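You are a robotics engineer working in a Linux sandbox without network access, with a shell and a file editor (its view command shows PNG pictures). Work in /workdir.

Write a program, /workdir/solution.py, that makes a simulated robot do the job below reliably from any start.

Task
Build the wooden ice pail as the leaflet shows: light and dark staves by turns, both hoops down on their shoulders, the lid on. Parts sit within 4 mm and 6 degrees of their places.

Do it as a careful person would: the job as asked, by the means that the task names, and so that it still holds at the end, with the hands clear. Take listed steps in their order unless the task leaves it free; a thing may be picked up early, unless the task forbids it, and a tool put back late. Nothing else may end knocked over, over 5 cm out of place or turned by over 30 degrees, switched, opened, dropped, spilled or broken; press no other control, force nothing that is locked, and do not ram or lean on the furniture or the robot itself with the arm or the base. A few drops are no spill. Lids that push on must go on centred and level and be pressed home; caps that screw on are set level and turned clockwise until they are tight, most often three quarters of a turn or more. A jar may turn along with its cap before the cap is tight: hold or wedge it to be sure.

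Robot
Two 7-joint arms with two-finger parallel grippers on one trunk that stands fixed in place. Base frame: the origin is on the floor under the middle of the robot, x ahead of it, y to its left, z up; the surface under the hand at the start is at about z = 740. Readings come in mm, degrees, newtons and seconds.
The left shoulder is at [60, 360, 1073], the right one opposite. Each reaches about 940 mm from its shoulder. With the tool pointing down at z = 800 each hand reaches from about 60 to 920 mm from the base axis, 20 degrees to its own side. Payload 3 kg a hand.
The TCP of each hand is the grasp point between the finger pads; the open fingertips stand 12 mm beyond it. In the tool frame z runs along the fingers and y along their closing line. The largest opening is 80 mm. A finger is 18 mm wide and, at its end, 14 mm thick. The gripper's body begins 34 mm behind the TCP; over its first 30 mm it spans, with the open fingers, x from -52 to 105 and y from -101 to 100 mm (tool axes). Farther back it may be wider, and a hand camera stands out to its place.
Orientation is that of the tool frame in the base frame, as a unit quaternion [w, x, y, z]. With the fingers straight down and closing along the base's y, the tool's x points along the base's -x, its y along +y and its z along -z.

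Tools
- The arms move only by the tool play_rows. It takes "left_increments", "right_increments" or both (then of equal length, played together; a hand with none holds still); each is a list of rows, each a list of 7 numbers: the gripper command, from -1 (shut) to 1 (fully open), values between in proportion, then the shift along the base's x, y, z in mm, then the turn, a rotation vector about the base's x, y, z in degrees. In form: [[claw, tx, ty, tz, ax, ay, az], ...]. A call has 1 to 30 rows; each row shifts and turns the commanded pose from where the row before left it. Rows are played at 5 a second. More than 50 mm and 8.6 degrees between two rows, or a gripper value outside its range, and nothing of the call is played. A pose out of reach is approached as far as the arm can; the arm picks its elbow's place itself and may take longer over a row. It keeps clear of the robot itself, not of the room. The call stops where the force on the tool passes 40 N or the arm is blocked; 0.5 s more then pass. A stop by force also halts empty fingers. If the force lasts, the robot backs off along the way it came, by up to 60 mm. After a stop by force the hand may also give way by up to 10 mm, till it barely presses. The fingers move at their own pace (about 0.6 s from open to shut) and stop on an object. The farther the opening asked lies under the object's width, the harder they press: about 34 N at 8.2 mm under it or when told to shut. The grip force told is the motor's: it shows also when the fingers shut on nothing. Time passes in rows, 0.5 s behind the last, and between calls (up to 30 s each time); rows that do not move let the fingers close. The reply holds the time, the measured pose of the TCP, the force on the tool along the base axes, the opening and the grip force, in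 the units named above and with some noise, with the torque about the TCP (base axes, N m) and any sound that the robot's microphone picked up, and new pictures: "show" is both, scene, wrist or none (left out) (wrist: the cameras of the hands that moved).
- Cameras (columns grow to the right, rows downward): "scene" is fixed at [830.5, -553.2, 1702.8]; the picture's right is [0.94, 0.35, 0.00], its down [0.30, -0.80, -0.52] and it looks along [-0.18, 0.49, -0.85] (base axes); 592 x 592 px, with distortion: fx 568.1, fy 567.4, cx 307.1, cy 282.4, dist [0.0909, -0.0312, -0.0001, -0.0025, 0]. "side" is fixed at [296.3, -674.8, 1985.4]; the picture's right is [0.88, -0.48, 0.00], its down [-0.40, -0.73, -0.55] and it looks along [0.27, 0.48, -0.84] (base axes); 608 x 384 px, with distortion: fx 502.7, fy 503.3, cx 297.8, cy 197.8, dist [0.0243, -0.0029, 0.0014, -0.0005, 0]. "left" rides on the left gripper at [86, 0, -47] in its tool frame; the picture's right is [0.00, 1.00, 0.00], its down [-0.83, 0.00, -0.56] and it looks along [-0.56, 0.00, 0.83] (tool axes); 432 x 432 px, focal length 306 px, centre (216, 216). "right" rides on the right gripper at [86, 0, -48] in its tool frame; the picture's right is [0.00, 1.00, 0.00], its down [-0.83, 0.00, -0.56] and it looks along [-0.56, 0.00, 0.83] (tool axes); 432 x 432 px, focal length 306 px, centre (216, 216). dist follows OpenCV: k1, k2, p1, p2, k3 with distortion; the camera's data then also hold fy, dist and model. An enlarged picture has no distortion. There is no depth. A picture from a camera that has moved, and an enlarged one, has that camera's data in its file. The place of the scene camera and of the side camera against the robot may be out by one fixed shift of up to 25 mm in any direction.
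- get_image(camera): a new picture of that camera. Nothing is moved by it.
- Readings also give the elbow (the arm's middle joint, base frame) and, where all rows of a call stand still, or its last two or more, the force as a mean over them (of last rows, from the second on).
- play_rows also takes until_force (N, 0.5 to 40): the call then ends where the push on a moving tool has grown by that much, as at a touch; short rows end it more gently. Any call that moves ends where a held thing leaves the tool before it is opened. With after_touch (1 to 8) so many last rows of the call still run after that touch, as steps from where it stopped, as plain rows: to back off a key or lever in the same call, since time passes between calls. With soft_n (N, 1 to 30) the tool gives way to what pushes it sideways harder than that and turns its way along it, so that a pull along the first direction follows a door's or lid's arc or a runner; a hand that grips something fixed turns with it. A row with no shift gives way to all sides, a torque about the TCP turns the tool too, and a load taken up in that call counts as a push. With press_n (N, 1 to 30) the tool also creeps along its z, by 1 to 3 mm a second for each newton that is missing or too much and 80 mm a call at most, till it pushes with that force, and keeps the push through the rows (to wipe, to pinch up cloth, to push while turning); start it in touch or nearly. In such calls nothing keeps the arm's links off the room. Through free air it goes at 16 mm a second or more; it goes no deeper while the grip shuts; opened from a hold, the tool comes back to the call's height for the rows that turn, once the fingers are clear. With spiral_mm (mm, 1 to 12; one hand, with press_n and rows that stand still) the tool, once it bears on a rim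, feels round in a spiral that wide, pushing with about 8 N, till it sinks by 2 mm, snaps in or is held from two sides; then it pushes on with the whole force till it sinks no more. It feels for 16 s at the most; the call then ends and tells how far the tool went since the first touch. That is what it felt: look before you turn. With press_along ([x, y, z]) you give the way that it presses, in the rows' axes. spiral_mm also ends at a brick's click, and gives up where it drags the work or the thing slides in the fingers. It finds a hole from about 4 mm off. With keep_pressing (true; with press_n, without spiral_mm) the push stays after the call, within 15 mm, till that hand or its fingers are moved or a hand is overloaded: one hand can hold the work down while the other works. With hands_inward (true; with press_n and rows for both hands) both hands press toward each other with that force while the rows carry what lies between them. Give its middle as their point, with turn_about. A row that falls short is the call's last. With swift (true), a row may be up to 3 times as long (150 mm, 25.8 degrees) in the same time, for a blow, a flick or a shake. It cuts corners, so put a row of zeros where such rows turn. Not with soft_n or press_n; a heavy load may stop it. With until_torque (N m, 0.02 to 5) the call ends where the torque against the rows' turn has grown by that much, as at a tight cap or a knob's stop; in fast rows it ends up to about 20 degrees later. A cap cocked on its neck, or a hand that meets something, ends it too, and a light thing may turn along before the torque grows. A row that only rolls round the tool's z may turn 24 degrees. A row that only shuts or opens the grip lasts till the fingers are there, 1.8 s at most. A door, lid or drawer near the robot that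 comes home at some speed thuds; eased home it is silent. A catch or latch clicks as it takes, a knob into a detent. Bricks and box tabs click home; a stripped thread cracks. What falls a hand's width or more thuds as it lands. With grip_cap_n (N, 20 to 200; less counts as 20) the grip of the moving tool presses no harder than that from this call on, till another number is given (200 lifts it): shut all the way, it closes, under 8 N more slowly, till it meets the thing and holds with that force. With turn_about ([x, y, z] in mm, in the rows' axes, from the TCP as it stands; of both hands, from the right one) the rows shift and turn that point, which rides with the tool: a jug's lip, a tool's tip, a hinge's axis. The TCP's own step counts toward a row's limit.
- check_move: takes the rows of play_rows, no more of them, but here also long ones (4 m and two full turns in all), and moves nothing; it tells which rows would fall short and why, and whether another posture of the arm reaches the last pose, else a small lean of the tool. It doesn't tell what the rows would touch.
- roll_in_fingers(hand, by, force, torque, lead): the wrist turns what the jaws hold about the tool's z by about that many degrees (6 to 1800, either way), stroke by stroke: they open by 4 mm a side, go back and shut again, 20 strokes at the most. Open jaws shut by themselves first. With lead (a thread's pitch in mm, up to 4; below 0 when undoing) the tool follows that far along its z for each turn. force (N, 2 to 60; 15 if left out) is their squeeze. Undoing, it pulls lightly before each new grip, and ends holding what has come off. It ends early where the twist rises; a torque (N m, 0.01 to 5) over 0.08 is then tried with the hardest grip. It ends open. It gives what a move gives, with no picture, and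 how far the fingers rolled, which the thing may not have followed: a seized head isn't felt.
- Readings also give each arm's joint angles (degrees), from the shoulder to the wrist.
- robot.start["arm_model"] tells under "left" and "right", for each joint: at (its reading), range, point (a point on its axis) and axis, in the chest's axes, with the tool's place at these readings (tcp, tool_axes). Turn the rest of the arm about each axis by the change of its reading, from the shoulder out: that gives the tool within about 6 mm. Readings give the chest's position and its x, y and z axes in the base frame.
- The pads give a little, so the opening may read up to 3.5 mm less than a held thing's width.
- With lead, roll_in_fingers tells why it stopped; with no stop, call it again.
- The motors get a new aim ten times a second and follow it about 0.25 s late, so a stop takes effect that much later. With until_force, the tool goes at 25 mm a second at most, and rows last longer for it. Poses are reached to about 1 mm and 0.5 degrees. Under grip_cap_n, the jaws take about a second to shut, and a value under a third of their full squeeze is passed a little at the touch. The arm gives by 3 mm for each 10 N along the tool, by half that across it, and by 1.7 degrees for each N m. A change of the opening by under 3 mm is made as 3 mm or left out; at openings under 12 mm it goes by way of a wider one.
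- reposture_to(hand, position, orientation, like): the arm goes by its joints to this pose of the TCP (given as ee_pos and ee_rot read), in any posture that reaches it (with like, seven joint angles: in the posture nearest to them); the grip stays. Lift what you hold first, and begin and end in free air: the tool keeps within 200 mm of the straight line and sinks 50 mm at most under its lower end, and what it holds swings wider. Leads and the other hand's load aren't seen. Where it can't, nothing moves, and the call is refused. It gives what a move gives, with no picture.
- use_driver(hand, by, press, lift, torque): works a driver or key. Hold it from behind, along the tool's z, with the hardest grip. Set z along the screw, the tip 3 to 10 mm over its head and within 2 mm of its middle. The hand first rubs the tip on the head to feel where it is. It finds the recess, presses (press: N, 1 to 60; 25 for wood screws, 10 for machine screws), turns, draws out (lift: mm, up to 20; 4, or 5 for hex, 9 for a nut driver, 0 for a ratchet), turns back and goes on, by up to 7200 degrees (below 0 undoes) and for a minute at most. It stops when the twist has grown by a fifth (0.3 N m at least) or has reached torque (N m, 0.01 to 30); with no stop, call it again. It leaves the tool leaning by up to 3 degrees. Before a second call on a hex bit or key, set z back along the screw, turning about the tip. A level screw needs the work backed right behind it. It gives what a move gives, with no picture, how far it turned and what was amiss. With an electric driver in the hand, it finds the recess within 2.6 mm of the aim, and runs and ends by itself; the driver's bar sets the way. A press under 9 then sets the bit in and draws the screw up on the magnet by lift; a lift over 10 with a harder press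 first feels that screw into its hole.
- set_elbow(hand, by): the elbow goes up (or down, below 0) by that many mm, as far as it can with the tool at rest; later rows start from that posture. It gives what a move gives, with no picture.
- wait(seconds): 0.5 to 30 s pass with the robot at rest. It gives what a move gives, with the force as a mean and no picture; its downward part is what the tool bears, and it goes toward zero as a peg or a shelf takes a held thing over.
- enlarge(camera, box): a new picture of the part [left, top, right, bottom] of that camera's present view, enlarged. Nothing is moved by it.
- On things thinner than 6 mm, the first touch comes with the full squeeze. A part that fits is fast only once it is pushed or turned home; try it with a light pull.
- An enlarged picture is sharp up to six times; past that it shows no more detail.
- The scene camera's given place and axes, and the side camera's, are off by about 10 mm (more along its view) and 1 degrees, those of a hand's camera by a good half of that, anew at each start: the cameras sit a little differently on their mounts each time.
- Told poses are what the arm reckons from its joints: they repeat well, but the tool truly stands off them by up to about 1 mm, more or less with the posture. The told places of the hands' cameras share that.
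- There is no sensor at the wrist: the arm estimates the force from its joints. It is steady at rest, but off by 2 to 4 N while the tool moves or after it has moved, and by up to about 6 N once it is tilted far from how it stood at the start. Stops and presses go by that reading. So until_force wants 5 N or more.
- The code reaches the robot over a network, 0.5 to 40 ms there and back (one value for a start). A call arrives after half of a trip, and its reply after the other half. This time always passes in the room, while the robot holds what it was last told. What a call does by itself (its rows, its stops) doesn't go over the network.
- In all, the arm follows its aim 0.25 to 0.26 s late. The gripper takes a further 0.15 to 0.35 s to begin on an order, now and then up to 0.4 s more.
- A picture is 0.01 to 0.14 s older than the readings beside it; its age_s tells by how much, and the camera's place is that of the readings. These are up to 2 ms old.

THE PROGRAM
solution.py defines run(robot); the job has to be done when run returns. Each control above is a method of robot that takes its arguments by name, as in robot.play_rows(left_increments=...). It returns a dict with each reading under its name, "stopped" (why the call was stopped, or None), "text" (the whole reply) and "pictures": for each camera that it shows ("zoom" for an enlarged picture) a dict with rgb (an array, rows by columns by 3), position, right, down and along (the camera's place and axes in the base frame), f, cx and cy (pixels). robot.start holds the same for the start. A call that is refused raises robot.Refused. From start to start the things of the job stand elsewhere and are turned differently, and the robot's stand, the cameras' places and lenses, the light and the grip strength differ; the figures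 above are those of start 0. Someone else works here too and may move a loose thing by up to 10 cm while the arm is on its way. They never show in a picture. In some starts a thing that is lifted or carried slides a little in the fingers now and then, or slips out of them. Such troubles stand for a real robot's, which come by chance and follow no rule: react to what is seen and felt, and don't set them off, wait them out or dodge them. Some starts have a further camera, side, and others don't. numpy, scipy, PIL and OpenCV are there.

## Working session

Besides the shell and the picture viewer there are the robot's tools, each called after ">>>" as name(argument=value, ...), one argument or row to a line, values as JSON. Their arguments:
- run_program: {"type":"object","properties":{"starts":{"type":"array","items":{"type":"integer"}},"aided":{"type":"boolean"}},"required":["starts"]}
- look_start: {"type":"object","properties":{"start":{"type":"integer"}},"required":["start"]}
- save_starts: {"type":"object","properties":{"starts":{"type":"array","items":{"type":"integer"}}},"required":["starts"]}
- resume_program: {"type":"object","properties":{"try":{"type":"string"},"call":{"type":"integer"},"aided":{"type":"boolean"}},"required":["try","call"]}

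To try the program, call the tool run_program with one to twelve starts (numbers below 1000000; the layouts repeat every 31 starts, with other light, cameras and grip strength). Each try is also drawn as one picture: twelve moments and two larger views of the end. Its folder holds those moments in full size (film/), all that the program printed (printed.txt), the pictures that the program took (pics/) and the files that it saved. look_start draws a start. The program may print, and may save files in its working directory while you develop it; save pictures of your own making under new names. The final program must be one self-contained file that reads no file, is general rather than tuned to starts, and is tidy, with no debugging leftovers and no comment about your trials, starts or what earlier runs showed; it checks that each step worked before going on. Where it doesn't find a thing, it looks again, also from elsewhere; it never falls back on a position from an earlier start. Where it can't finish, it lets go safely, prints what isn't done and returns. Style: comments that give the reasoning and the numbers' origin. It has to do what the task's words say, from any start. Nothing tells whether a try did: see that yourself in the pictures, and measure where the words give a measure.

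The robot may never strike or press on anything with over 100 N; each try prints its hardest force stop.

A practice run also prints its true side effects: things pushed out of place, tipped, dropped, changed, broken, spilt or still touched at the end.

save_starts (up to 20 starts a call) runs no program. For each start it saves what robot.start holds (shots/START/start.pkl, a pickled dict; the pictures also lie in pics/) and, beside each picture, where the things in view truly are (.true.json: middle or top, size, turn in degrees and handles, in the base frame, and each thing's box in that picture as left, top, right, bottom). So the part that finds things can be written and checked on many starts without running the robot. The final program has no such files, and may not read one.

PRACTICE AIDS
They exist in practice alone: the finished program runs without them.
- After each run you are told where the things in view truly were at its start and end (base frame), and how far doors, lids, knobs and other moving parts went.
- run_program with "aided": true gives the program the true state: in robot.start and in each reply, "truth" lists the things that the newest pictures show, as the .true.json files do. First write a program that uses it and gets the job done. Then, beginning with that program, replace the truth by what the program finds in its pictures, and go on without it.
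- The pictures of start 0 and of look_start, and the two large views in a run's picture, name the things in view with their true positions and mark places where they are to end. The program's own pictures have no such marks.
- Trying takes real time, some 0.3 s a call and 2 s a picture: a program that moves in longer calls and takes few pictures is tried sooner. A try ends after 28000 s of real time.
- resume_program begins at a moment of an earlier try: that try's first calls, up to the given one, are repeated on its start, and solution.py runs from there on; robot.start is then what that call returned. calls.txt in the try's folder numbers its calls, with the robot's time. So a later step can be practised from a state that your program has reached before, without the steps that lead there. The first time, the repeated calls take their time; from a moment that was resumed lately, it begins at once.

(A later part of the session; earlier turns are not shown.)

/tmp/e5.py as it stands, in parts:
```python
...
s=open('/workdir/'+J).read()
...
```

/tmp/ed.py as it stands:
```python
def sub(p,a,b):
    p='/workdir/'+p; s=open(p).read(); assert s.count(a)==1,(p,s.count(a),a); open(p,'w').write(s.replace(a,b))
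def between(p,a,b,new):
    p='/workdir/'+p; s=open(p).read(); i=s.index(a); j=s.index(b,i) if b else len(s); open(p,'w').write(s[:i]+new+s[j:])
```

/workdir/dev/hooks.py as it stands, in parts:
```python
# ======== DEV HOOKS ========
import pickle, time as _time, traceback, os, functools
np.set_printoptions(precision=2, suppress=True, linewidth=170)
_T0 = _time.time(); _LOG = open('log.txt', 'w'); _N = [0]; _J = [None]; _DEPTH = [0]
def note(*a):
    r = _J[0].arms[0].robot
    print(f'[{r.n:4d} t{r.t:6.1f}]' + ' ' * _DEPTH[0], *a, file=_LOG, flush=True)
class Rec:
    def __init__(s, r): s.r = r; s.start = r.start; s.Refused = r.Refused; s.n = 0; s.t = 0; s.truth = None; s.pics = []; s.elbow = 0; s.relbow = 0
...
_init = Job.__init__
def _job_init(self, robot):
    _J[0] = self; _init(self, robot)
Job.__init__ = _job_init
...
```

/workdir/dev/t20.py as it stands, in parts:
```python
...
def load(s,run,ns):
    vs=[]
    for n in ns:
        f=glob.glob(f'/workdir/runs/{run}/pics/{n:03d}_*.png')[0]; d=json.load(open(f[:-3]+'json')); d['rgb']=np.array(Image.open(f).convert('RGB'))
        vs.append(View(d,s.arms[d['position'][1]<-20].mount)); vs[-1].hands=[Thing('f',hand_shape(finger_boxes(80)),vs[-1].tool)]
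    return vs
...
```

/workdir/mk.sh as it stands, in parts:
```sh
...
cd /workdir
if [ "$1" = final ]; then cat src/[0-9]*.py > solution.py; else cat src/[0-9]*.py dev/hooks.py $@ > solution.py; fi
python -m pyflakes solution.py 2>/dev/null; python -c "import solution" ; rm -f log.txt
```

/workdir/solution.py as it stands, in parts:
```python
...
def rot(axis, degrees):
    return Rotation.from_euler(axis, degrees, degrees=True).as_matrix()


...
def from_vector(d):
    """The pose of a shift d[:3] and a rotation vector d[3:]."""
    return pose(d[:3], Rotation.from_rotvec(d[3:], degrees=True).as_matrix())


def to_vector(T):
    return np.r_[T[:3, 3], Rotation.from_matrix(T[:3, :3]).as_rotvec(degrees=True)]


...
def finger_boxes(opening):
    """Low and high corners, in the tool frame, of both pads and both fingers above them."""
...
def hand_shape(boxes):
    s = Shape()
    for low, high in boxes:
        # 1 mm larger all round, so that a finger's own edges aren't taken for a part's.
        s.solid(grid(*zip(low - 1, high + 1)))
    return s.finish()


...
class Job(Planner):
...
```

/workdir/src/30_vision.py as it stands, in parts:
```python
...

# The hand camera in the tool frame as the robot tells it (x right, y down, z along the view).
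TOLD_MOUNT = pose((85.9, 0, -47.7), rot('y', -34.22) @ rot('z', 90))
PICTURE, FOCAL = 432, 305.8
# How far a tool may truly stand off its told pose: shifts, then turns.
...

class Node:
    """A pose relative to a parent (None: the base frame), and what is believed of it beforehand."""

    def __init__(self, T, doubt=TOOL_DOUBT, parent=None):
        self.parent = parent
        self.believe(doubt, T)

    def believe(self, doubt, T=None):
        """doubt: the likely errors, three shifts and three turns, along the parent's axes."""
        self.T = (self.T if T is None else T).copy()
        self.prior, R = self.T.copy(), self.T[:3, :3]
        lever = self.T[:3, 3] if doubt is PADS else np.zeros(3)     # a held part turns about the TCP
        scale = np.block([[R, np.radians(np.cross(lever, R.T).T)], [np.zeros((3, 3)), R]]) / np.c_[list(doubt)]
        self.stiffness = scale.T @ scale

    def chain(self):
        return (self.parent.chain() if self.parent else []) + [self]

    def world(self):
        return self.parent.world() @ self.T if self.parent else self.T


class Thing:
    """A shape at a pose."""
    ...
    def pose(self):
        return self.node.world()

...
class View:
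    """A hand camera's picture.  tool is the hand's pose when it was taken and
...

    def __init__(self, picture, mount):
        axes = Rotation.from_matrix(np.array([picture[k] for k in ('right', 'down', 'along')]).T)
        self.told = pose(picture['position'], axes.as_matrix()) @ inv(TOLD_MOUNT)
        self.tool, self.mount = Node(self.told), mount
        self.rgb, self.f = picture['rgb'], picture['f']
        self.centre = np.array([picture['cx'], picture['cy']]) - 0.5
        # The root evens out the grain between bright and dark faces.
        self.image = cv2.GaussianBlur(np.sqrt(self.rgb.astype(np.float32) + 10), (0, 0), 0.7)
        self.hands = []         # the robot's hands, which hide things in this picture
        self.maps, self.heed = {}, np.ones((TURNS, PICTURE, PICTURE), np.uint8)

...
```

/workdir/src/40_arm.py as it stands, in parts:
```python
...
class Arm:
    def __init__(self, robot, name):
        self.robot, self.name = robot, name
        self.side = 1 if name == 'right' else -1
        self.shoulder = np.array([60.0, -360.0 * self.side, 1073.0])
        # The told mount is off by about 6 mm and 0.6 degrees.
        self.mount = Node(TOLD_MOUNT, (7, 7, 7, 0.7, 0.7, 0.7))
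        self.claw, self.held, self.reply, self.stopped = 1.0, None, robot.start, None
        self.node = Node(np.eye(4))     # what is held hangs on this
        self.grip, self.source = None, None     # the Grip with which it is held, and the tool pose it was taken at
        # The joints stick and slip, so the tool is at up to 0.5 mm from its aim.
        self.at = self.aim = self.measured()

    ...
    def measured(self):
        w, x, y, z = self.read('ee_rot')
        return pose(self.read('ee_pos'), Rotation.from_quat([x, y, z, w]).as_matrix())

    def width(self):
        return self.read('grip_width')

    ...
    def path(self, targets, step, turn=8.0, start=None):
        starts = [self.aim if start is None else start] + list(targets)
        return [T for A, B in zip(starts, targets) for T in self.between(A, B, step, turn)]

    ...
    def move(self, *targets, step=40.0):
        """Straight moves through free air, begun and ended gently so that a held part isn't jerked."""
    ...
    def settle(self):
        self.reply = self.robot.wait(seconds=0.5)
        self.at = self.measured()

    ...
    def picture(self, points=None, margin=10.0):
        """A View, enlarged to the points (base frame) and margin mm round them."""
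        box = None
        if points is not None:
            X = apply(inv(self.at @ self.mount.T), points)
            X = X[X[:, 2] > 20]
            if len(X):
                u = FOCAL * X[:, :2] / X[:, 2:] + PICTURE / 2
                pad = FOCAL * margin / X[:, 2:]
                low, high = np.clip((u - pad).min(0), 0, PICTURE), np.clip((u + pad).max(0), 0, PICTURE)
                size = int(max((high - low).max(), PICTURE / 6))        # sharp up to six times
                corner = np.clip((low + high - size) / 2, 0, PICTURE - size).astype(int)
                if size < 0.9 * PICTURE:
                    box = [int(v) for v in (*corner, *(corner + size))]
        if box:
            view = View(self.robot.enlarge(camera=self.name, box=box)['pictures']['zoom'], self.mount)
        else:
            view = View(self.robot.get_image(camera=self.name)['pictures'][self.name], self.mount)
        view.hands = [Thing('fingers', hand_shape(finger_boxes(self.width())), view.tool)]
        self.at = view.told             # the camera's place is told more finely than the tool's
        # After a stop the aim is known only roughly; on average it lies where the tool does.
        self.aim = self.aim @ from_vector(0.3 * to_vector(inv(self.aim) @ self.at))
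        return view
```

View /workdir/v/a.png

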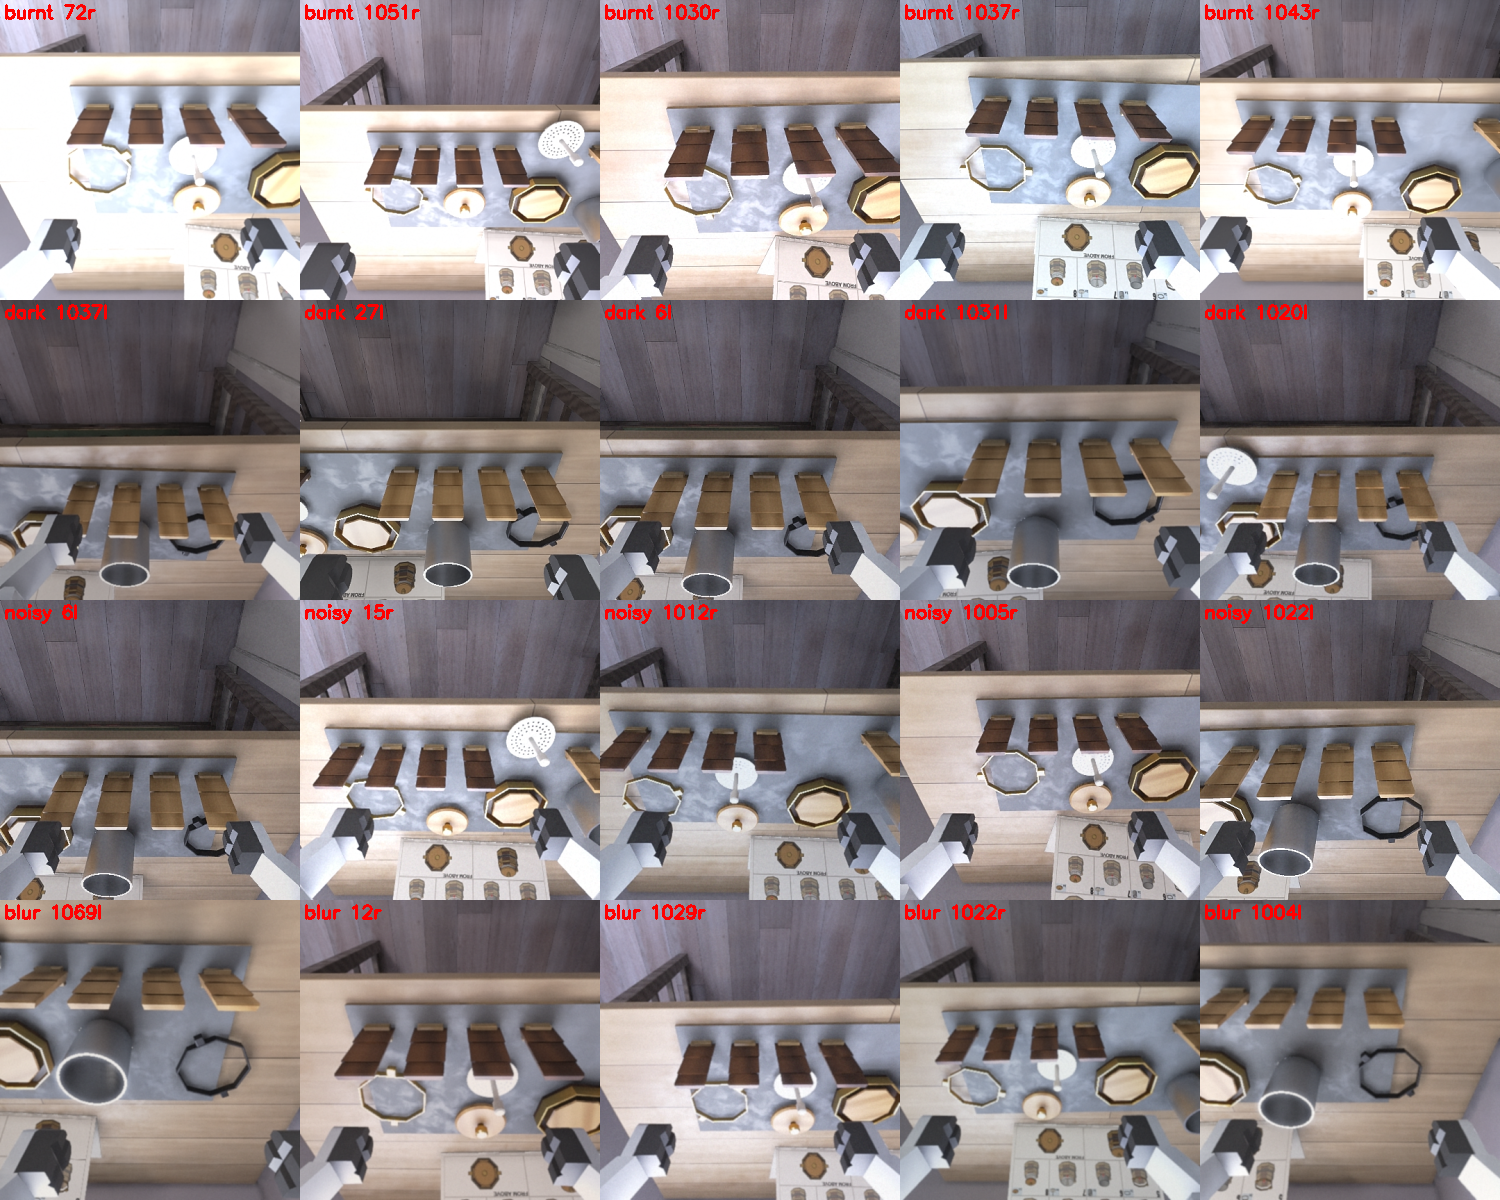

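```bash
cd /workdir; cp -r src /tmp/src_bak6; cat > /tmp/e1.py <<'E'
import sys; sys.path.insert(0,'/tmp')
from ed import *
sub('src/30_vision.py',"""# The hand camera in the tool frame as the robot tells it (x right, y down, z along the view).
TOLD_MOUNT = pose((85.9, 0, -47.7), rot('y', -34.22) @ rot('z', 90))
""","")
sub('src/30_vision.py',"""class Node:
    \"\"\"A pose relative""","""def told_camera(picture):
    \"\"\"The camera's pose as the robot tells it: x to the right, y down, z along the view.\"\"\"
    axes = Rotation.from_matrix(np.array([picture[k] for k in ('right', 'down', 'along')]).T)
    return pose(picture['position'], axes.as_matrix())


class Node:
    \"\"\"A pose relative""")
sub('src/30_vision.py',"""    def __init__(self, picture, mount):
        axes = Rotation.from_matrix(np.array([picture[k] for k in ('right', 'down', 'along')]).T)
        self.told = pose(picture['position'], axes.as_matrix()) @ inv(TOLD_MOUNT)
        self.tool, self.mount = Node(self.told), mount
""","""    def __init__(self, picture, tool, mount):
        self.told, self.tool, self.mount = tool, Node(tool), mount
""")
sub('src/40_arm.py',"""        # The told mount is off by about 6 mm and 0.6 degrees.
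        self.mount = Node(TOLD_MOUNT, (7, 7, 7, 0.7, 0.7, 0.7))
        self.claw, self.held, self.reply, self.stopped = 1.0, None, robot.start, None
""","""        self.claw, self.held, self.reply, self.stopped = 1.0, None, robot.start, None
        self.told_mounts = []
        # The told mount is off by about 6 mm and 0.6 degrees.
        self.mount = Node(self.told_mount(robot.start['pictures'][name]), (7, 7, 7, 0.7, 0.7, 0.7))
""")
sub('src/40_arm.py',"""    def width(self):
""","""    def told_mount(self, picture):
        \"\"\"Where the robot takes the camera to sit on the hand.  The tool's pose is told less
        finely than the camera's, so this is a mean over all pictures up to the given one.\"\"\"
        self.told_mounts.append(to_vector(inv(self.measured()) @ told_camera(picture)))
        return from_vector(np.mean(self.told_mounts, axis=0))

    def width(self):
""")
sub('src/40_arm.py',"""        if box:
            view = View(self.robot.enlarge(camera=self.name, box=box)['pictures']['zoom'], self.mount)
        else:
            view = View(self.robot.get_image(camera=self.name)['pictures'][self.name], self.mount)
        view.hands = [Thing('fingers', hand_shape(finger_boxes(self.width())), view.tool)]
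        self.at = view.told             # the camera's place is told more finely than the tool's
""","""        self.reply = self.robot.enlarge(camera=self.name, box=box) if box else self.robot.get_image(camera=self.name)
        picture = self.reply['pictures']['zoom' if box else self.name]
        self.at = told_camera(picture) @ inv(self.told_mount(picture))
        view = View(picture, self.at, self.mount)
        view.hands = [Thing('fingers', hand_shape(finger_boxes(self.width())), view.tool)]
""")
sub('dev/hooks.py',"import pickle, time as _time","TOLD_MOUNT = pose((85.9, 0, -47.7), rot('y', -34.22) @ rot('z', 90))\nimport pickle, time as _time")
E
python /tmp/e1.py; ./mk.sh; cat dev/t21.py | head -40; cat dev/fake.py | head -60; cat > /tmp/peek.py <<'E'


def run(robot):
    job = Job(robot)
    for arm in job.arms:
        for k in range(4):
            arm.settle(); arm.picture()
        for k in range(5):
            arm.move(arm.aim @ from_vector((10, 15, -5, 3, 4, 20)))
            arm.settle(); arm.picture(np.array([[700, 200 * -arm.side, 760.]]), 60)
        N = pose((85.9, 0, -47.7), rot('y', -34.22) @ rot('z', 90))
        print(np.array([to_vector(inv(N) @ from_vector(v)) for v in arm.told_mounts]).round(2))
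    print(sorted(arm.reply.keys()))
E
cat src/[0-9]*.py /tmp/peek.py > solution.py
```

```text
exec(open('/workdir/dev/fake.py').read())
def case_job(run,cs,pics):
    s=Job(Fake()); c=cs[-1]
    ts=[Part(n,k,T) for n,k,T,seat in c['things']]
    s.board,s.foot,s.parts=ts[0],ts[1],ts[2:]
    for t,(n,k,T,seat) in zip(ts,c['things']):
        t.seat=seat
        if seat is not None: t.put(seat,SEATED,s.foot.node)
    vs=[]
    for c in cs:
        a=s.arms[c['arm']=='right']; a.mount.T=c['mount']
        v=View(pics[c['pic']][1],a.mount); v.tool.T=c['tool']; v.hands=[Thing('f',hand_shape(finger_boxes(c['width'])),v.tool)]; vs.append(v)
    return s,vs
def groups(run,tags):
    cases=pickle.load(open(f'/workdir/runs/{run}/cases.pkl','rb')); pics=pickle.load(open(f'/workdir/runs/{run}/pics.pkl','rb'))
    gs=[]
    for c in cases:
        if c['tag'] in tags:
            if gs and gs[-1][-1]['tag']==c['tag'] and all((a[2]==b[2]).all() for a,b in zip(gs[-1][-1]['things'],c['things'])) and c['n']-gs[-1][-1]['n']<6: gs[-1].append(c)
            else: gs.append([c])
    return gs,pics
if __name__=='__main__':
  _rf=Bench.refit
  for d in sorted(glob.glob('/workdir/runs/02[25]_*'))[int(sys.argv[1])::2]:
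    run=d.split('/')[-1]; gs,pics=groups(run,('insp','survey')); n=0; out=[]
    for cs in gs:
        if sum(t[3] is not None for t in cs[-1]['things'])<1 or n>22: continue
        s,vs=case_job(run,cs[-6:],pics); n+=1
        for p,T in s.off_the_pail(vs).items(): out.append((cs[-1]['n'],p.name,np.round(misfit(p.kind,p.pose(),T))))
    print(run,n,out,flush=True)
exec(open('/workdir/dev/lib.py').read())
import json
class Fake:
    class Refused(Exception): pass
    start=pickle.load(open('/workdir/shots/0/start.pkl','rb'))
def job_from_state(f):
    s=Job(Fake()); st=pickle.load(open(f,'rb'))
    for a,T in zip(s.arms,st['mounts']): a.mount.T=T
    ts=[Part(n,k,T) for n,k,T,seat in st['things']]
    s.board,s.foot,s.parts=ts[0],ts[1],ts[2:]
    for t,(n,k,T,seat) in zip(ts,st['things']):
        t.seat=seat
        if seat is not None: t.put(seat,SEATED,s.foot.node)
    return s
Bench.make_way=lambda s,a:None
Arm.can_follow=lambda s,t:True
def truth(n):
    out={}
    for f in glob.glob(f'/workdir/shots/{n}/**/*.true.json',recursive=True):
        d=json.load(open(f)); d=d if isinstance(d,list) else d['things']
        for t in d:
            if 'centre' in t: out[(t['name'],round(t['centre'][0]),round(t['centre'][1]))]=t
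    return list(out.values())
def job_from_truth(n):
    s=Job(Fake()); ts=truth(n)
    L=sorted([t for t in ts if t['name']=='light stave'],key=lambda t:t['centre'][1]); yaw=L[0]['yaw']+90
    B=pose((*L[0]['centre'][:2],BOARD_Z),rot('z',yaw))@pose((115.5,-105,0))
    s.board=Part('board','board',B)
    for k,h in enumerate(HOLDERS): s.parts.append(Part('light stave' if k<4 else 'dark stave','stave',B@pose(h+(6.5,0,0),rot('z',180))))
    names={'pail foot':'foot','black hoop':'black hoop','brass hoop':'brass hoop','steel liner':'liner','drain plate':'drain plate','pail lid':'lid'}
    for t in ts:
        if t['name'] in names:
            k=names[t['name']]; y=t['yaw'] if k!='foot' else 15+wrap(t['yaw']-15,45)
            p=Part(k,k,pose((*t['centre'][:2],BOARD_Z),rot('z',y)))
            if k=='foot': s.foot=p
            else: s.parts.append(p)
    assert len(s.parts)==13,(n,len(s.parts))
    for a in s.arms: a.at=a.aim=pose((500,-330*a.side,1090),tool_axes(40*a.side,28))
    return s
```

>>> resume_program(
  try="032_start70",
  call=0,
)

```text
refused: call: 1 to 1531 in that try
```

>>> resume_program(
  try="032_start70",
  call=1,
)

```text
start 70: the program crashed; ended at 3 s after 0 calls; force stops 0; side effects: none; picture: runs/038_start70/film.png
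truly, at the start (base frame, mm): pail foot middle [770.0, -28.0, 764.0], turned -90.0 degrees; light stave middle [625.0, 77.0, 804.0], turned -90.0 degrees; dark stave middle [624.0, -133.0, 804.0], turned -90.0 degrees; light stave middle [625.0, 160.0, 804.0], turned -90.0 degrees; dark stave middle [624.0, -216.0, 804.0], turned -90.0 degrees; light stave middle [625.0, 243.0, 804.0], turned -90.0 degrees; dark stave middle [624.0, -299.0, 804.0], turned -90.0 degrees; light stave middle [625.0, 326.0, 804.0], turned -90.0 degrees; dark stave middle [624.0, -382.0, 804.0], turned -90.0 degrees; black hoop middle [756.0, 322.0, 757.0], turned -130.0 degrees; brass hoop middle [811.0, -395.0, 755.0], turned -6.0 degrees; steel liner middle [857.0, 136.0, 801.0], turned -2.0 degrees; drain plate middle [718.0, -193.0, 793.0], turned -90.0 degrees; pail lid middle [842.0, -186.0, 770.0], turned -90.0 degrees; grey work board middle [740.0, -28.0, 750.0], turned -90.0 degrees
truly, at the end (base frame, mm): pail foot middle [770.0, -28.0, 764.0], turned -90.0 degrees; light stave middle [625.0, 77.0, 804.0], turned -90.0 degrees; dark stave middle [624.0, -133.0, 804.0], turned -90.0 degrees; light stave middle [625.0, 160.0, 804.0], turned -90.0 degrees; dark stave middle [624.0, -216.0, 804.0], turned -90.0 degrees; light stave middle [625.0, 243.0, 804.0], turned -90.0 degrees; dark stave middle [624.0, -299.0, 804.0], turned -90.0 degrees; light stave middle [625.0, 326.0, 804.0], turned -90.0 degrees; dark stave middle [624.0, -382.0, 804.0], turned -90.0 degrees; black hoop middle [756.0, 322.0, 757.0], turned -130.0 degrees; brass hoop middle [811.0, -395.0, 755.0], turned -6.0 degrees; steel liner middle [857.0, 136.0, 801.0], turned -2.0 degrees; drain plate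 middle [718.0, -193.0, 793.0], turned -90.0 degrees; pail lid middle [842.0, -186.0, 770.0], turned -90.0 degrees; grey work board middle [740.0, -28.0, 750.0], turned -90.0 degrees
Traceback (most recent call last):
  File "solution.py", line 2111, in run
    job = Job(robot)
  File "solution.py", line 1151, in __init__
    self.arms = [Arm(robot, 'left'), Arm(robot, 'right')]
                 ~~~^^^^^^^^^^^^^^^
  File "solution.py", line 703, in __init__
    self.mount = Node(self.told_mount(robot.start['pictures'][name]), (7, 7, 7, 0.7, 0.7, 0.7))
                                      ~~~~~~~~~~~~~~~~~~~~~~~^^^^^^
KeyError: 'left'
```

```bash
cd /workdir; cat > /tmp/e1.py <<'E'
import sys; sys.path.insert(0,'/tmp')
from ed import *
sub('src/40_arm.py',"""        self.claw, self.held, self.reply, self.stopped = 1.0, None, robot.start, None
        self.told_mounts = []
        # The told mount is off by about 6 mm and 0.6 degrees.
        self.mount = Node(self.told_mount(robot.start['pictures'][name]), (7, 7, 7, 0.7, 0.7, 0.7))
""","""        self.claw, self.held, self.stopped = 1.0, None, None
        self.reply, self.told_mounts = robot.get_image(camera=name), []
        # The told mount is off by about 6 mm and 0.6 degrees.
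        self.mount = Node(self.told_mount(self.reply['pictures'][name]), (7, 7, 7, 0.7, 0.7, 0.7))
""")
sub('dev/fake.py',"""    start=pickle.load(open('/workdir/shots/0/start.pkl','rb'))
""","""    start=pickle.load(open('/workdir/shots/0/start.pkl','rb'))
    def get_image(s,camera): return s.start
""")
sub('dev/t21.py',"v=View(pics[c['pic']][1],a.mount); v.tool.T=c['tool'];","v=View(pics[c['pic']][1],told_camera(pics[c['pic']][1])@inv(TOLD_MOUNT),a.mount); v.tool.T=c['tool'];")
sub('dev/hooks.py',"""def note(*a):
    r = _J[0].arms[0].robot
""","""def note(*a):
    r = _R[0]
""")
sub('dev/hooks.py',"_J = [None];","_J = [None]; _R = [None];")
sub('dev/hooks.py',"_J[0] = self; _init(self, robot)","_J[0] = self; _R[0] = robot; _init(self, robot)")
E
python /tmp/e1.py; cat dev/lib.py; cat src/[0-9]*.py /tmp/peek.py > solution.py
```

```text
import glob,pickle,time,sys,os
sys.path.insert(0,'/workdir')
exec(compile(''.join(open(f).read() for f in sorted(glob.glob('/workdir/src/[0-9]*.py'))),'src','exec'))
from mont import mont
np.set_printoptions(precision=2,suppress=True,linewidth=150)
def overlay(view,things,others=(),k=2,matches=None):
    im=cv2.resize(view.rgb,None,fx=k,fy=k,interpolation=cv2.INTER_CUBIC)
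    for t in things:
        e=view.edges_of(t,others)
        if len(e[0])<3: continue
        m=Match(view,t,e,2,1)
        u=view.pixels(apply(inv(view.camera())@t.pose(),e[0]))
        for p,h in zip(u,m.hits):
            cv2.circle(im,tuple(int(round(v*16)) for v in (p+0.5)*k-0.5),16,(0,255,0) if h else (255,0,0),-1,cv2.LINE_AA,4)
    return im
```

>>> resume_program(
  try="032_start70",
  call=1,
)

```text
start 70: the program crashed; ended at 3 s after 1 calls; force stops 0; side effects: none; picture: runs/039_start70/film.png
truly, at the start (base frame, mm): pail foot middle [770.0, -28.0, 764.0], turned -90.0 degrees; light stave middle [625.0, 77.0, 804.0], turned -90.0 degrees; dark stave middle [624.0, -133.0, 804.0], turned -90.0 degrees; light stave middle [625.0, 160.0, 804.0], turned -90.0 degrees; dark stave middle [624.0, -216.0, 804.0], turned -90.0 degrees; light stave middle [625.0, 243.0, 804.0], turned -90.0 degrees; dark stave middle [624.0, -299.0, 804.0], turned -90.0 degrees; light stave middle [625.0, 326.0, 804.0], turned -90.0 degrees; dark stave middle [624.0, -382.0, 804.0], turned -90.0 degrees; black hoop middle [756.0, 322.0, 757.0], turned -130.0 degrees; brass hoop middle [811.0, -395.0, 755.0], turned -6.0 degrees; steel liner middle [857.0, 136.0, 801.0], turned -2.0 degrees; drain plate middle [718.0, -193.0, 793.0], turned -90.0 degrees; pail lid middle [842.0, -186.0, 770.0], turned -90.0 degrees; grey work board middle [740.0, -28.0, 750.0], turned -90.0 degrees
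truly, at the end (base frame, mm): pail foot middle [770.0, -28.0, 764.0], turned -90.0 degrees; light stave middle [625.0, 77.0, 804.0], turned -90.0 degrees; dark stave middle [624.0, -133.0, 804.0], turned -90.0 degrees; light stave middle [625.0, 160.0, 804.0], turned -90.0 degrees; dark stave middle [624.0, -216.0, 804.0], turned -90.0 degrees; light stave middle [625.0, 243.0, 804.0], turned -90.0 degrees; dark stave middle [624.0, -299.0, 804.0], turned -90.0 degrees; light stave middle [625.0, 326.0, 804.0], turned -90.0 degrees; dark stave middle [624.0, -382.0, 804.0], turned -90.0 degrees; black hoop middle [756.0, 322.0, 757.0], turned -130.0 degrees; brass hoop middle [811.0, -395.0, 755.0], turned -6.0 degrees; steel liner middle [857.0, 136.0, 801.0], turned -2.0 degrees; drain plate middle [718.0, -193.0, 793.0], turned -90.0 degrees; pail lid middle [842.0, -186.0, 770.0], turned -90.0 degrees; grey work board middle [740.0, -28.0, 750.0], turned -90.0 degrees
Traceback (most recent call last):
  File "solution.py", line 2111, in run
    job = Job(robot)
  File "solution.py", line 1151, in __init__
    self.arms = [Arm(robot, 'left'), Arm(robot, 'right')]
                 ~~~^^^^^^^^^^^^^^^
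  File "solution.py", line 703, in __init__
    self.mount = Node(self.told_mount(self.reply['pictures'][name]), (7, 7, 7, 0.7, 0.7, 0.7))
                      ~~~~~~~~~~~~~~~^^^^^^^^^^^^^^^^^^^^^^^^^^^^^^
  File "solution.py", line 727, in told_mount
    self.told_mounts.append(to_vector(inv(self.measured()) @ told_camera(picture)))
                                          ~~~~~~~~~~~~~^^
  File "solution.py", line 721, in measured
    w, x, y, z = self.read('ee_rot')
                 ~~~~~~~~~^^^^^^^^^^
  File "solution.py", line 718, in read
    return self.reply[f'{self.name}_{key}']
           ~~~~~~~~~~^^^^^^^^^^^^^^^^^^^^^^
KeyError: 'left_ee_rot'
```

```bash
cd /workdir && wc -l src/*.py && cat src/10_head.py src/20_shapes.py
```

```text
   100 src/10_head.py
   281 src/20_shapes.py
   298 src/30_vision.py
   212 src/40_arm.py
   248 src/50_parts.py
   365 src/60_bench.py
   233 src/65_plan.py
   370 src/70_job.py
  2107 total
"""Builds the wooden ice pail in the leaflet's order.

  1 foot   2 four light staves   3 four dark staves   4 black hoop
  5 brass hoop   6 steel liner   7 drain plate   8 lid

The fits are a few tenths of a millimetre wide, finer than the told camera
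places and the arms' own reckoning.  So every part is an edge model that is
fitted to the hand cameras' pictures, and a held part is lined up against the
pail in pictures that show both at once: what is wrong with a camera's place
is then wrong for both alike and drops out.

Lengths are in mm, angles in degrees, poses are 4 x 4 matrices.
"""
import heapq
import itertools
from collections import defaultdict, namedtuple

import cv2
import numpy as np
from numpy.linalg import inv, norm
from scipy.linalg import block_diag
from scipy.spatial import ConvexHull, KDTree
from scipy.spatial.transform import Rotation


class Setback(Exception):
    """A try at a step did not work out; the text says why."""


# ---------------------------------------------------------------- geometry

UP = np.array([0.0, 0.0, 1.0])


def pose(p=(0, 0, 0), R=None):
    T = np.eye(4)
    T[:3, 3] = p
    if R is not None:
        T[:3, :3] = R
    return T


def rot(axis, degrees):
    return Rotation.from_euler(axis, degrees, degrees=True).as_matrix()


def turned(axis, degrees):
    return pose(R=rot(axis, degrees))


def apply(T, points):
    return np.asarray(points, float) @ T[:3, :3].T + T[:3, 3]


def from_vector(d):
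    """The pose of a shift d[:3] and a rotation vector d[3:]."""
    return pose(d[:3], Rotation.from_rotvec(d[3:], degrees=True).as_matrix())


def to_vector(T):
    return np.r_[T[:3, 3], Rotation.from_matrix(T[:3, :3]).as_rotvec(degrees=True)]


def raised(T, height):
    return pose((0, 0, height)) @ T


def backed(T, distance, axial=False):
    """A tool pose drawn back along its axis, or else as nearly upwards as can be
    without its pads leaving their planes."""
    way = -T[:3, 2] if axial else UP - T[2, 1] * T[:3, 1]
    return pose(distance * way / norm(way)) @ T


def heading(v):
    return np.degrees(np.arctan2(v[1], v[0]))


def direction(degrees):
    return rot('z', degrees)[:, 0]


def wrap(angle, period=360.0):
    return (angle + period / 2) % period - period / 2


def lean(T):
    """The angle between a pose's z axis and the vertical."""
    return np.degrees(np.arccos(np.clip(T[2, 2], -1, 1)))


def grid(*axes):
    return np.array(list(itertools.product(*axes)), float)


def span(half, step):
    n = int(round(half / step))
    return np.arange(-n, n + 1) * step


# ------------------------------------------------------------------ shapes
# Sizes were measured by triangulation in enlarged pictures of the parts.

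TABLE_Z = 740.0
BOARD_Z = 749.0                 # the work board is 9 mm thick
TAN_22 = np.tan(np.pi / 8)      # an octagon's half side per mm of apothem

FOOT_TOP = 30.0                 # rim and middle of the foot are equally high
GROOVE_FLOOR = 10.0
STAVE_APOTHEM = 52.0            # inner face of a 13 mm stave, centred in the 51.7 to 65.35 groove
STAVE_HEIGHT = 110.0
LOWER_SHOULDER, UPPER_SHOULDER = 44.0, 87.0     # above a stave's lower end
PAIL_TOP = GROOVE_FLOOR + STAVE_HEIGHT
LINER_HEIGHT, LINER_FLOOR = 104.0, 4.0
LID_PLUG = 7.0                  # the part of the lid that sinks into the liner


def octagon(apothem, z):
    """Corners of an octagon whose sides face 0, 45, 90 ... degrees."""
    t = np.radians(45.0 * np.arange(8) - 22.5)
    r = apothem / np.cos(np.pi / 8)
    return np.c_[r * np.cos(t), r * np.sin(t), np.full(8, float(z))]


def circle(radius, z, n=24):
    t = np.arange(n) * 2 * np.pi / n
    return np.c_[radius * np.cos(t), radius * np.sin(t), np.full(n, float(z))]


class Shape:
    """A rigid thing: points on its edges, convex solids that hide what is
    behind them, and points on its faces where its colour can be read."""

    def __init__(self):
        self.points, self.tangents, self.lengths = [], [], []
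        self.barrels, self.solids, self.corners, self.paint, self.cloud = [], [], [], [], []

    def line(self, a, b, n):
        a, b = np.asarray(a, float), np.asarray(b, float)
        # The ends are left out: at a corner two edges run into each other.
        for t in np.linspace(0.12, 0.88, n) if n > 1 else [0.5]:
            self.points.append(a + t * (b - a))
            self.tangents.append((b - a) / norm(b - a))
            self.lengths.append(norm(b - a) / n)

    def loop(self, corners, n):
        for a, b in zip(corners, np.roll(corners, -1, axis=0)):
            self.line(a, b, n)

    def ring(self, radius, z, n):
        for p in circle(radius, z, n):
            self.points.append(p)
            self.tangents.append(np.array([-p[1], p[0], 0]) / radius)
            self.lengths.append(2 * np.pi * radius / n)

    def solid(self, *corners):
        corners = np.vstack(corners)
        hull = ConvexHull(corners)
        self.corners.append(corners)
        self.solids.append(np.unique(hull.equations.round(4), axis=0))
        for triangle in corners[hull.simplices]:
            for a, b in zip(triangle, np.roll(triangle, 1, axis=0)):
                self.cloud.extend(np.linspace(a, b, int(norm(b - a) / 6) + 2))

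    def wall(self, *rings):
        """A hollow ring, as one convex solid a side."""
        n = len(rings[0])
        for k in range(n):
            self.solid(*[r[[k, (k + 1) % n]] for r in rings])

    def finish(self):
        for name in ('points', 'tangents', 'lengths', 'paint', 'cloud'):
            setattr(self, name, np.array(getattr(self, name), float))
        self.cloud, self.sparse = (self.cloud[np.unique(self.cloud // cell, axis=0, return_index=True)[1]]
                                   for cell in (4, 14))
        self.middle = (self.cloud.min(0) + self.cloud.max(0)) / 2
        self.radius = norm(self.cloud - self.middle, axis=1).max() + 4
        most = max(len(s) for s in self.solids)
        self.planes = np.array([s[np.arange(most) % len(s)] for s in self.solids])
        return self

    def hides(self, eye, points):
        """Which points lie behind or in this shape (all in its own frame)."""
        rays = eye - points
        t = np.clip(((self.middle - points) * rays).sum(1) / (rays * rays).sum(1), 0, 1)
        near = norm(points + t[:, None] * rays - self.middle, axis=1) < self.radius
        hidden = np.zeros(len(points), bool)
        if near.any():
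            normals = self.planes[..., :3]
            # The solids are shrunk by 0.12 mm so that they don't hide their own edges.
            a = np.einsum('nd,skd->nsk', points[near], normals) + self.planes[..., 3] + 0.12
            b = np.einsum('nd,skd->nsk', rays[near], normals)
            cut = -a / np.where(abs(b) < 1e-9, 1e-9, b)
            enter = np.where(b <= -1e-9, cut, 0).max(2)
            leave = np.where(b > -1e-9, cut, 1).min(2)
            hidden[near] = (enter < leave).any(1)
        return hidden

    def outline(self, eye):
        """Points, tangents and lengths of the edges that can be seen from eye."""
        P, D, L = [self.points], [self.tangents], [self.lengths]
        for radius, low, high in self.barrels:      # a round side's outline moves with the eye
            if norm(eye[:2]) > radius + 1:
                swing = np.degrees(np.arccos(radius / norm(eye[:2])))
                n = max(2, int((high - low) / 6))
                for side in (-swing, swing):
                    foot = radius * direction(heading(eye) + side)
                    P.append(foot + np.linspace(low + 2, high - 2, n)[:, None] * UP)
                    D.append(np.tile(UP, (n, 1)))
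                    L.append(np.full(n, (high - low) / n))
        P, D, L = np.vstack(P), np.vstack(D), np.concatenate(L)
        seen = ~self.hides(eye, P)
        return P[seen], D[seen], L[seen]


def foot_shape():
    """Origin under its middle."""
    s = Shape()
    for apothem, z, n in ((69.15, 30, 8), (66.85, 30, 6), (65.35, 28.3, 6), (49.7, 30, 7),
                          (51.7, 28, 6), (69.15, 10, 6), (69.15, 2, 6)):
        s.loop(octagon(apothem, z), n)
    s.solid(octagon(69.15, 0), octagon(69.15, GROOVE_FLOOR))
    s.solid(octagon(51.7, 0), octagon(51.7, 28), octagon(49.7, 30))
    s.wall(octagon(69.15, 0), octagon(69.15, 30), octagon(66.85, 30),
           octagon(65.35, 28.3), octagon(65.35, 0))
    s.paint = circle(30, 30)
    return s.finish()


def stave_shape():
    """Origin at the lower middle of the flat inner face, x towards the stepped outer face."""
    def section(thick, z):
        inner, outer = 21.18, 21.18 + thick * TAN_22
        return np.array([[0, -inner, z], [thick, -outer, z], [thick, outer, z], [0, inner, z]])

    s = Shape()
    for thick, low, high, n in ((13.05, 1.2, LOWER_SHOULDER, 8), (10.55, LOWER_SHOULDER, UPPER_SHOULDER, 8),
                                (8.1, UPPER_SHOULDER, 107.05, 4)):
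        a, b = section(thick, low), section(thick, high)
        s.solid(a, b)
        for k in range(4):
            s.line(a[k], b[k], n)
        s.line(a[1], a[2], 7)
        s.line(b[1], b[2], 7)
        # The grain changes at each step; seen edge on, these short lines are all that fixes a stave's lean.
        s.line(a[0], a[1], 6)
        s.line(a[3], a[2], 6)
        s.paint += [[x, y, (low + high) / 2 + dz] for x in (0, thick) for y in (-12, 0, 12) for dz in (-5, 5)]
    end, top = section(13.05, 1.2), section(6.05, STAVE_HEIGHT)
    s.solid(section(8.1, 107.05), top)
    s.line(end[0], end[3], 7)
    for edge, n in (([0, 1], 4), ([2, 3], 4), ([0, 3], 8), ([1, 2], 8)):
        s.line(*top[edge], n)
    return s.finish()


def hoop_shape(inner, outer, height, lug_end, lug_height):
    """Origin under its middle, the two lugs along x; their flats are 14 mm wide."""
    s = Shape()
    rings = [octagon(a, z) for a in (inner, outer) for z in (0.3, height)]
    for corners in rings:
        s.loop(corners, 7)
    s.wall(*rings)
    for side in (-1, 1):
        low, high = (np.array([[side * outer, -7, z], [side * lug_end, -7, z],
                               [side * lug_end, 7, z], [side * outer, 7, z]]) for z in (0.3, lug_height))
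        s.solid(low, high)
        for k in range(3):
            s.line(low[k], low[k + 1], 3)
            s.line(high[k], high[k + 1], 3)
        for k in (1, 2):
            s.line(low[k], high[k], 2)
    s.paint = [p for a in (inner, outer) for p in circle(a, height / 2, 8)]
    s.outer = outer
    return s.finish()


def liner_shape():
    s = Shape()
    for radius, z in ((50.5, LINER_HEIGHT), (46.5, LINER_HEIGHT), (50.5, 0.5)):
        s.ring(radius, z, 56)
    s.barrels = [(50.5, 0, LINER_HEIGHT)]
    s.wall(*[circle(r, z) for r in (47.0, 50.5) for z in (0, LINER_HEIGHT)])
    s.solid(circle(50.5, 0), circle(50.5, LINER_FLOOR))
    s.paint = np.vstack([circle(50.5, z) for z in (30, 70)])
    return s.finish()


def drain_shape():
    """A 91 mm plate on a ring, with a post whose knob is 16 mm thick."""
    s = Shape()
    for radius, z, n in ((45.65, 11.8, 64), (8, 68, 14), (8, 86, 14), (6.1, 88.2, 12)):
        s.ring(radius, z, n)
    s.barrels = [(5, 12, 68), (8, 68, 86)]
    s.solid(circle(40, 0), circle(40, 9))
    s.solid(circle(45.6, 9), circle(45.6, 11.8))
    s.solid(circle(5, 11.8, 12), circle(5, 68, 12))
    s.solid(circle(8, 68, 12), circle(8, 86, 12), circle(6.1, 88.2, 12))
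    s.paint = np.vstack([circle(13, 11.8, 8), circle(42, 11.8)])
    return s.finish()


def lid_shape():
    """A 108 mm disc over its plug, with a knob 26 mm thick."""
    s = Shape()
    for radius, z, n in ((53.9, LID_PLUG, 56), (53.9, 14.1, 56), (49.9, 18.2, 56),
                         (13, 29.2, 18), (13, 40.1, 18), (10, 43.1, 16)):
        s.ring(radius, z, n)
    s.barrels = [(13, 29, 40)]
    s.solid(circle(45.5, 0), circle(45.5, LID_PLUG))
    s.solid(circle(53.9, LID_PLUG), circle(53.9, 14.1), circle(49.9, 18.2))
    s.solid(circle(7, 18, 12), circle(7, 29.2, 12))
    s.solid(circle(13, 29.2, 16), circle(13, 40.1, 16), circle(10, 43.1, 16))
    s.paint = circle(35, 18.2)
    return s.finish()


BOARD_HALF = np.array([160.0, 400.0])
# Middles of the eight holders on the board, whose x points away from the robot.
HOLDERS = np.array([(-115.5, side * (105.0 + 83 * k), 0) for side in (1, -1) for k in range(4)])
RAIL_HEIGHT = 12.0


def board_shape():
    """Origin in the middle of its top; each holder is a pair of rails."""
    s = Shape()
    corners = np.array([[-1, -1, 0], [1, -1, 0], [1, 1, 0], [-1, 1, 0]]) * np.r_[BOARD_HALF, 0]
    s.loop(corners, 50)
    for holder in HOLDERS:
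        for side in (-1, 1):
            s.solid(holder + grid((7 * side, 13 * side), (-20, 20), (0, RAIL_HEIGHT)))
    # The table ends 20 to 65 mm in front of the board, and goes on 200 mm and more on its other sides.
    s.corners += [corners, grid((-BOARD_HALF[0] - 55, 360), (-600, 600), [TABLE_Z - BOARD_Z])]
    s.paint = grid(np.arange(-80, 150, 20), np.arange(-380, 390, 20), [0])
    return s.finish()


SHAPES = {
    'board': board_shape(), 'foot': foot_shape(), 'stave': stave_shape(),
    'black hoop': hoop_shape(63.2, 66.15, 16, 82.0, 16),
    'brass hoop': hoop_shape(61.0, 63.85, 12, 79.8, 11.5),
    'liner': liner_shape(), 'drain plate': drain_shape(), 'lid': lid_shape(),
}


def finger_boxes(opening):
    """Low and high corners, in the tool frame, of both pads and both fingers above them."""
    gap = opening / 2
    boxes = []
    for side in (-1, 1):
        for x, ys, zs in ((9.5, (0, 14.5), (-7, 12)), (11, (8, 27), (-34, -7))):
            y = sorted(side * (gap + v) for v in ys)
            boxes.append([(-x, y[0], zs[0]), (x, y[1], zs[1])])
    return np.array(boxes, float)


# The rest of the hand as seen by the other hand's camera, within the told outer bounds.
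BODY_BOXES = np.array([
    [(-21, -102, -100), (21, 102, -34)],        # palm
    [(-52, -19, -90), (-20, 19, -45.5)],        # the box on its back
    [(68, -20, -90), (110, 20, -38)],           # camera
    [(20, -12, -100), (70, 12, -62)],           # its bracket
    [(-88, -88, -260), (88, 88, -98)],          # wrist, whichever way it is turned
], float)


def corners_of(boxes):
    return np.vstack([grid(*zip(*box)) for box in boxes])


BODY_OUTLINE = np.vstack([corners_of(BODY_BOXES[:-1]), circle(88, -98), circle(88, -260)])


def hand_shape(boxes):
    s = Shape()
    for low, high in boxes:
        # 1 mm larger all round, so that a finger's own edges aren't taken for a part's.
        s.solid(grid(*zip(low - 1, high + 1)))
    return s.finish()
```

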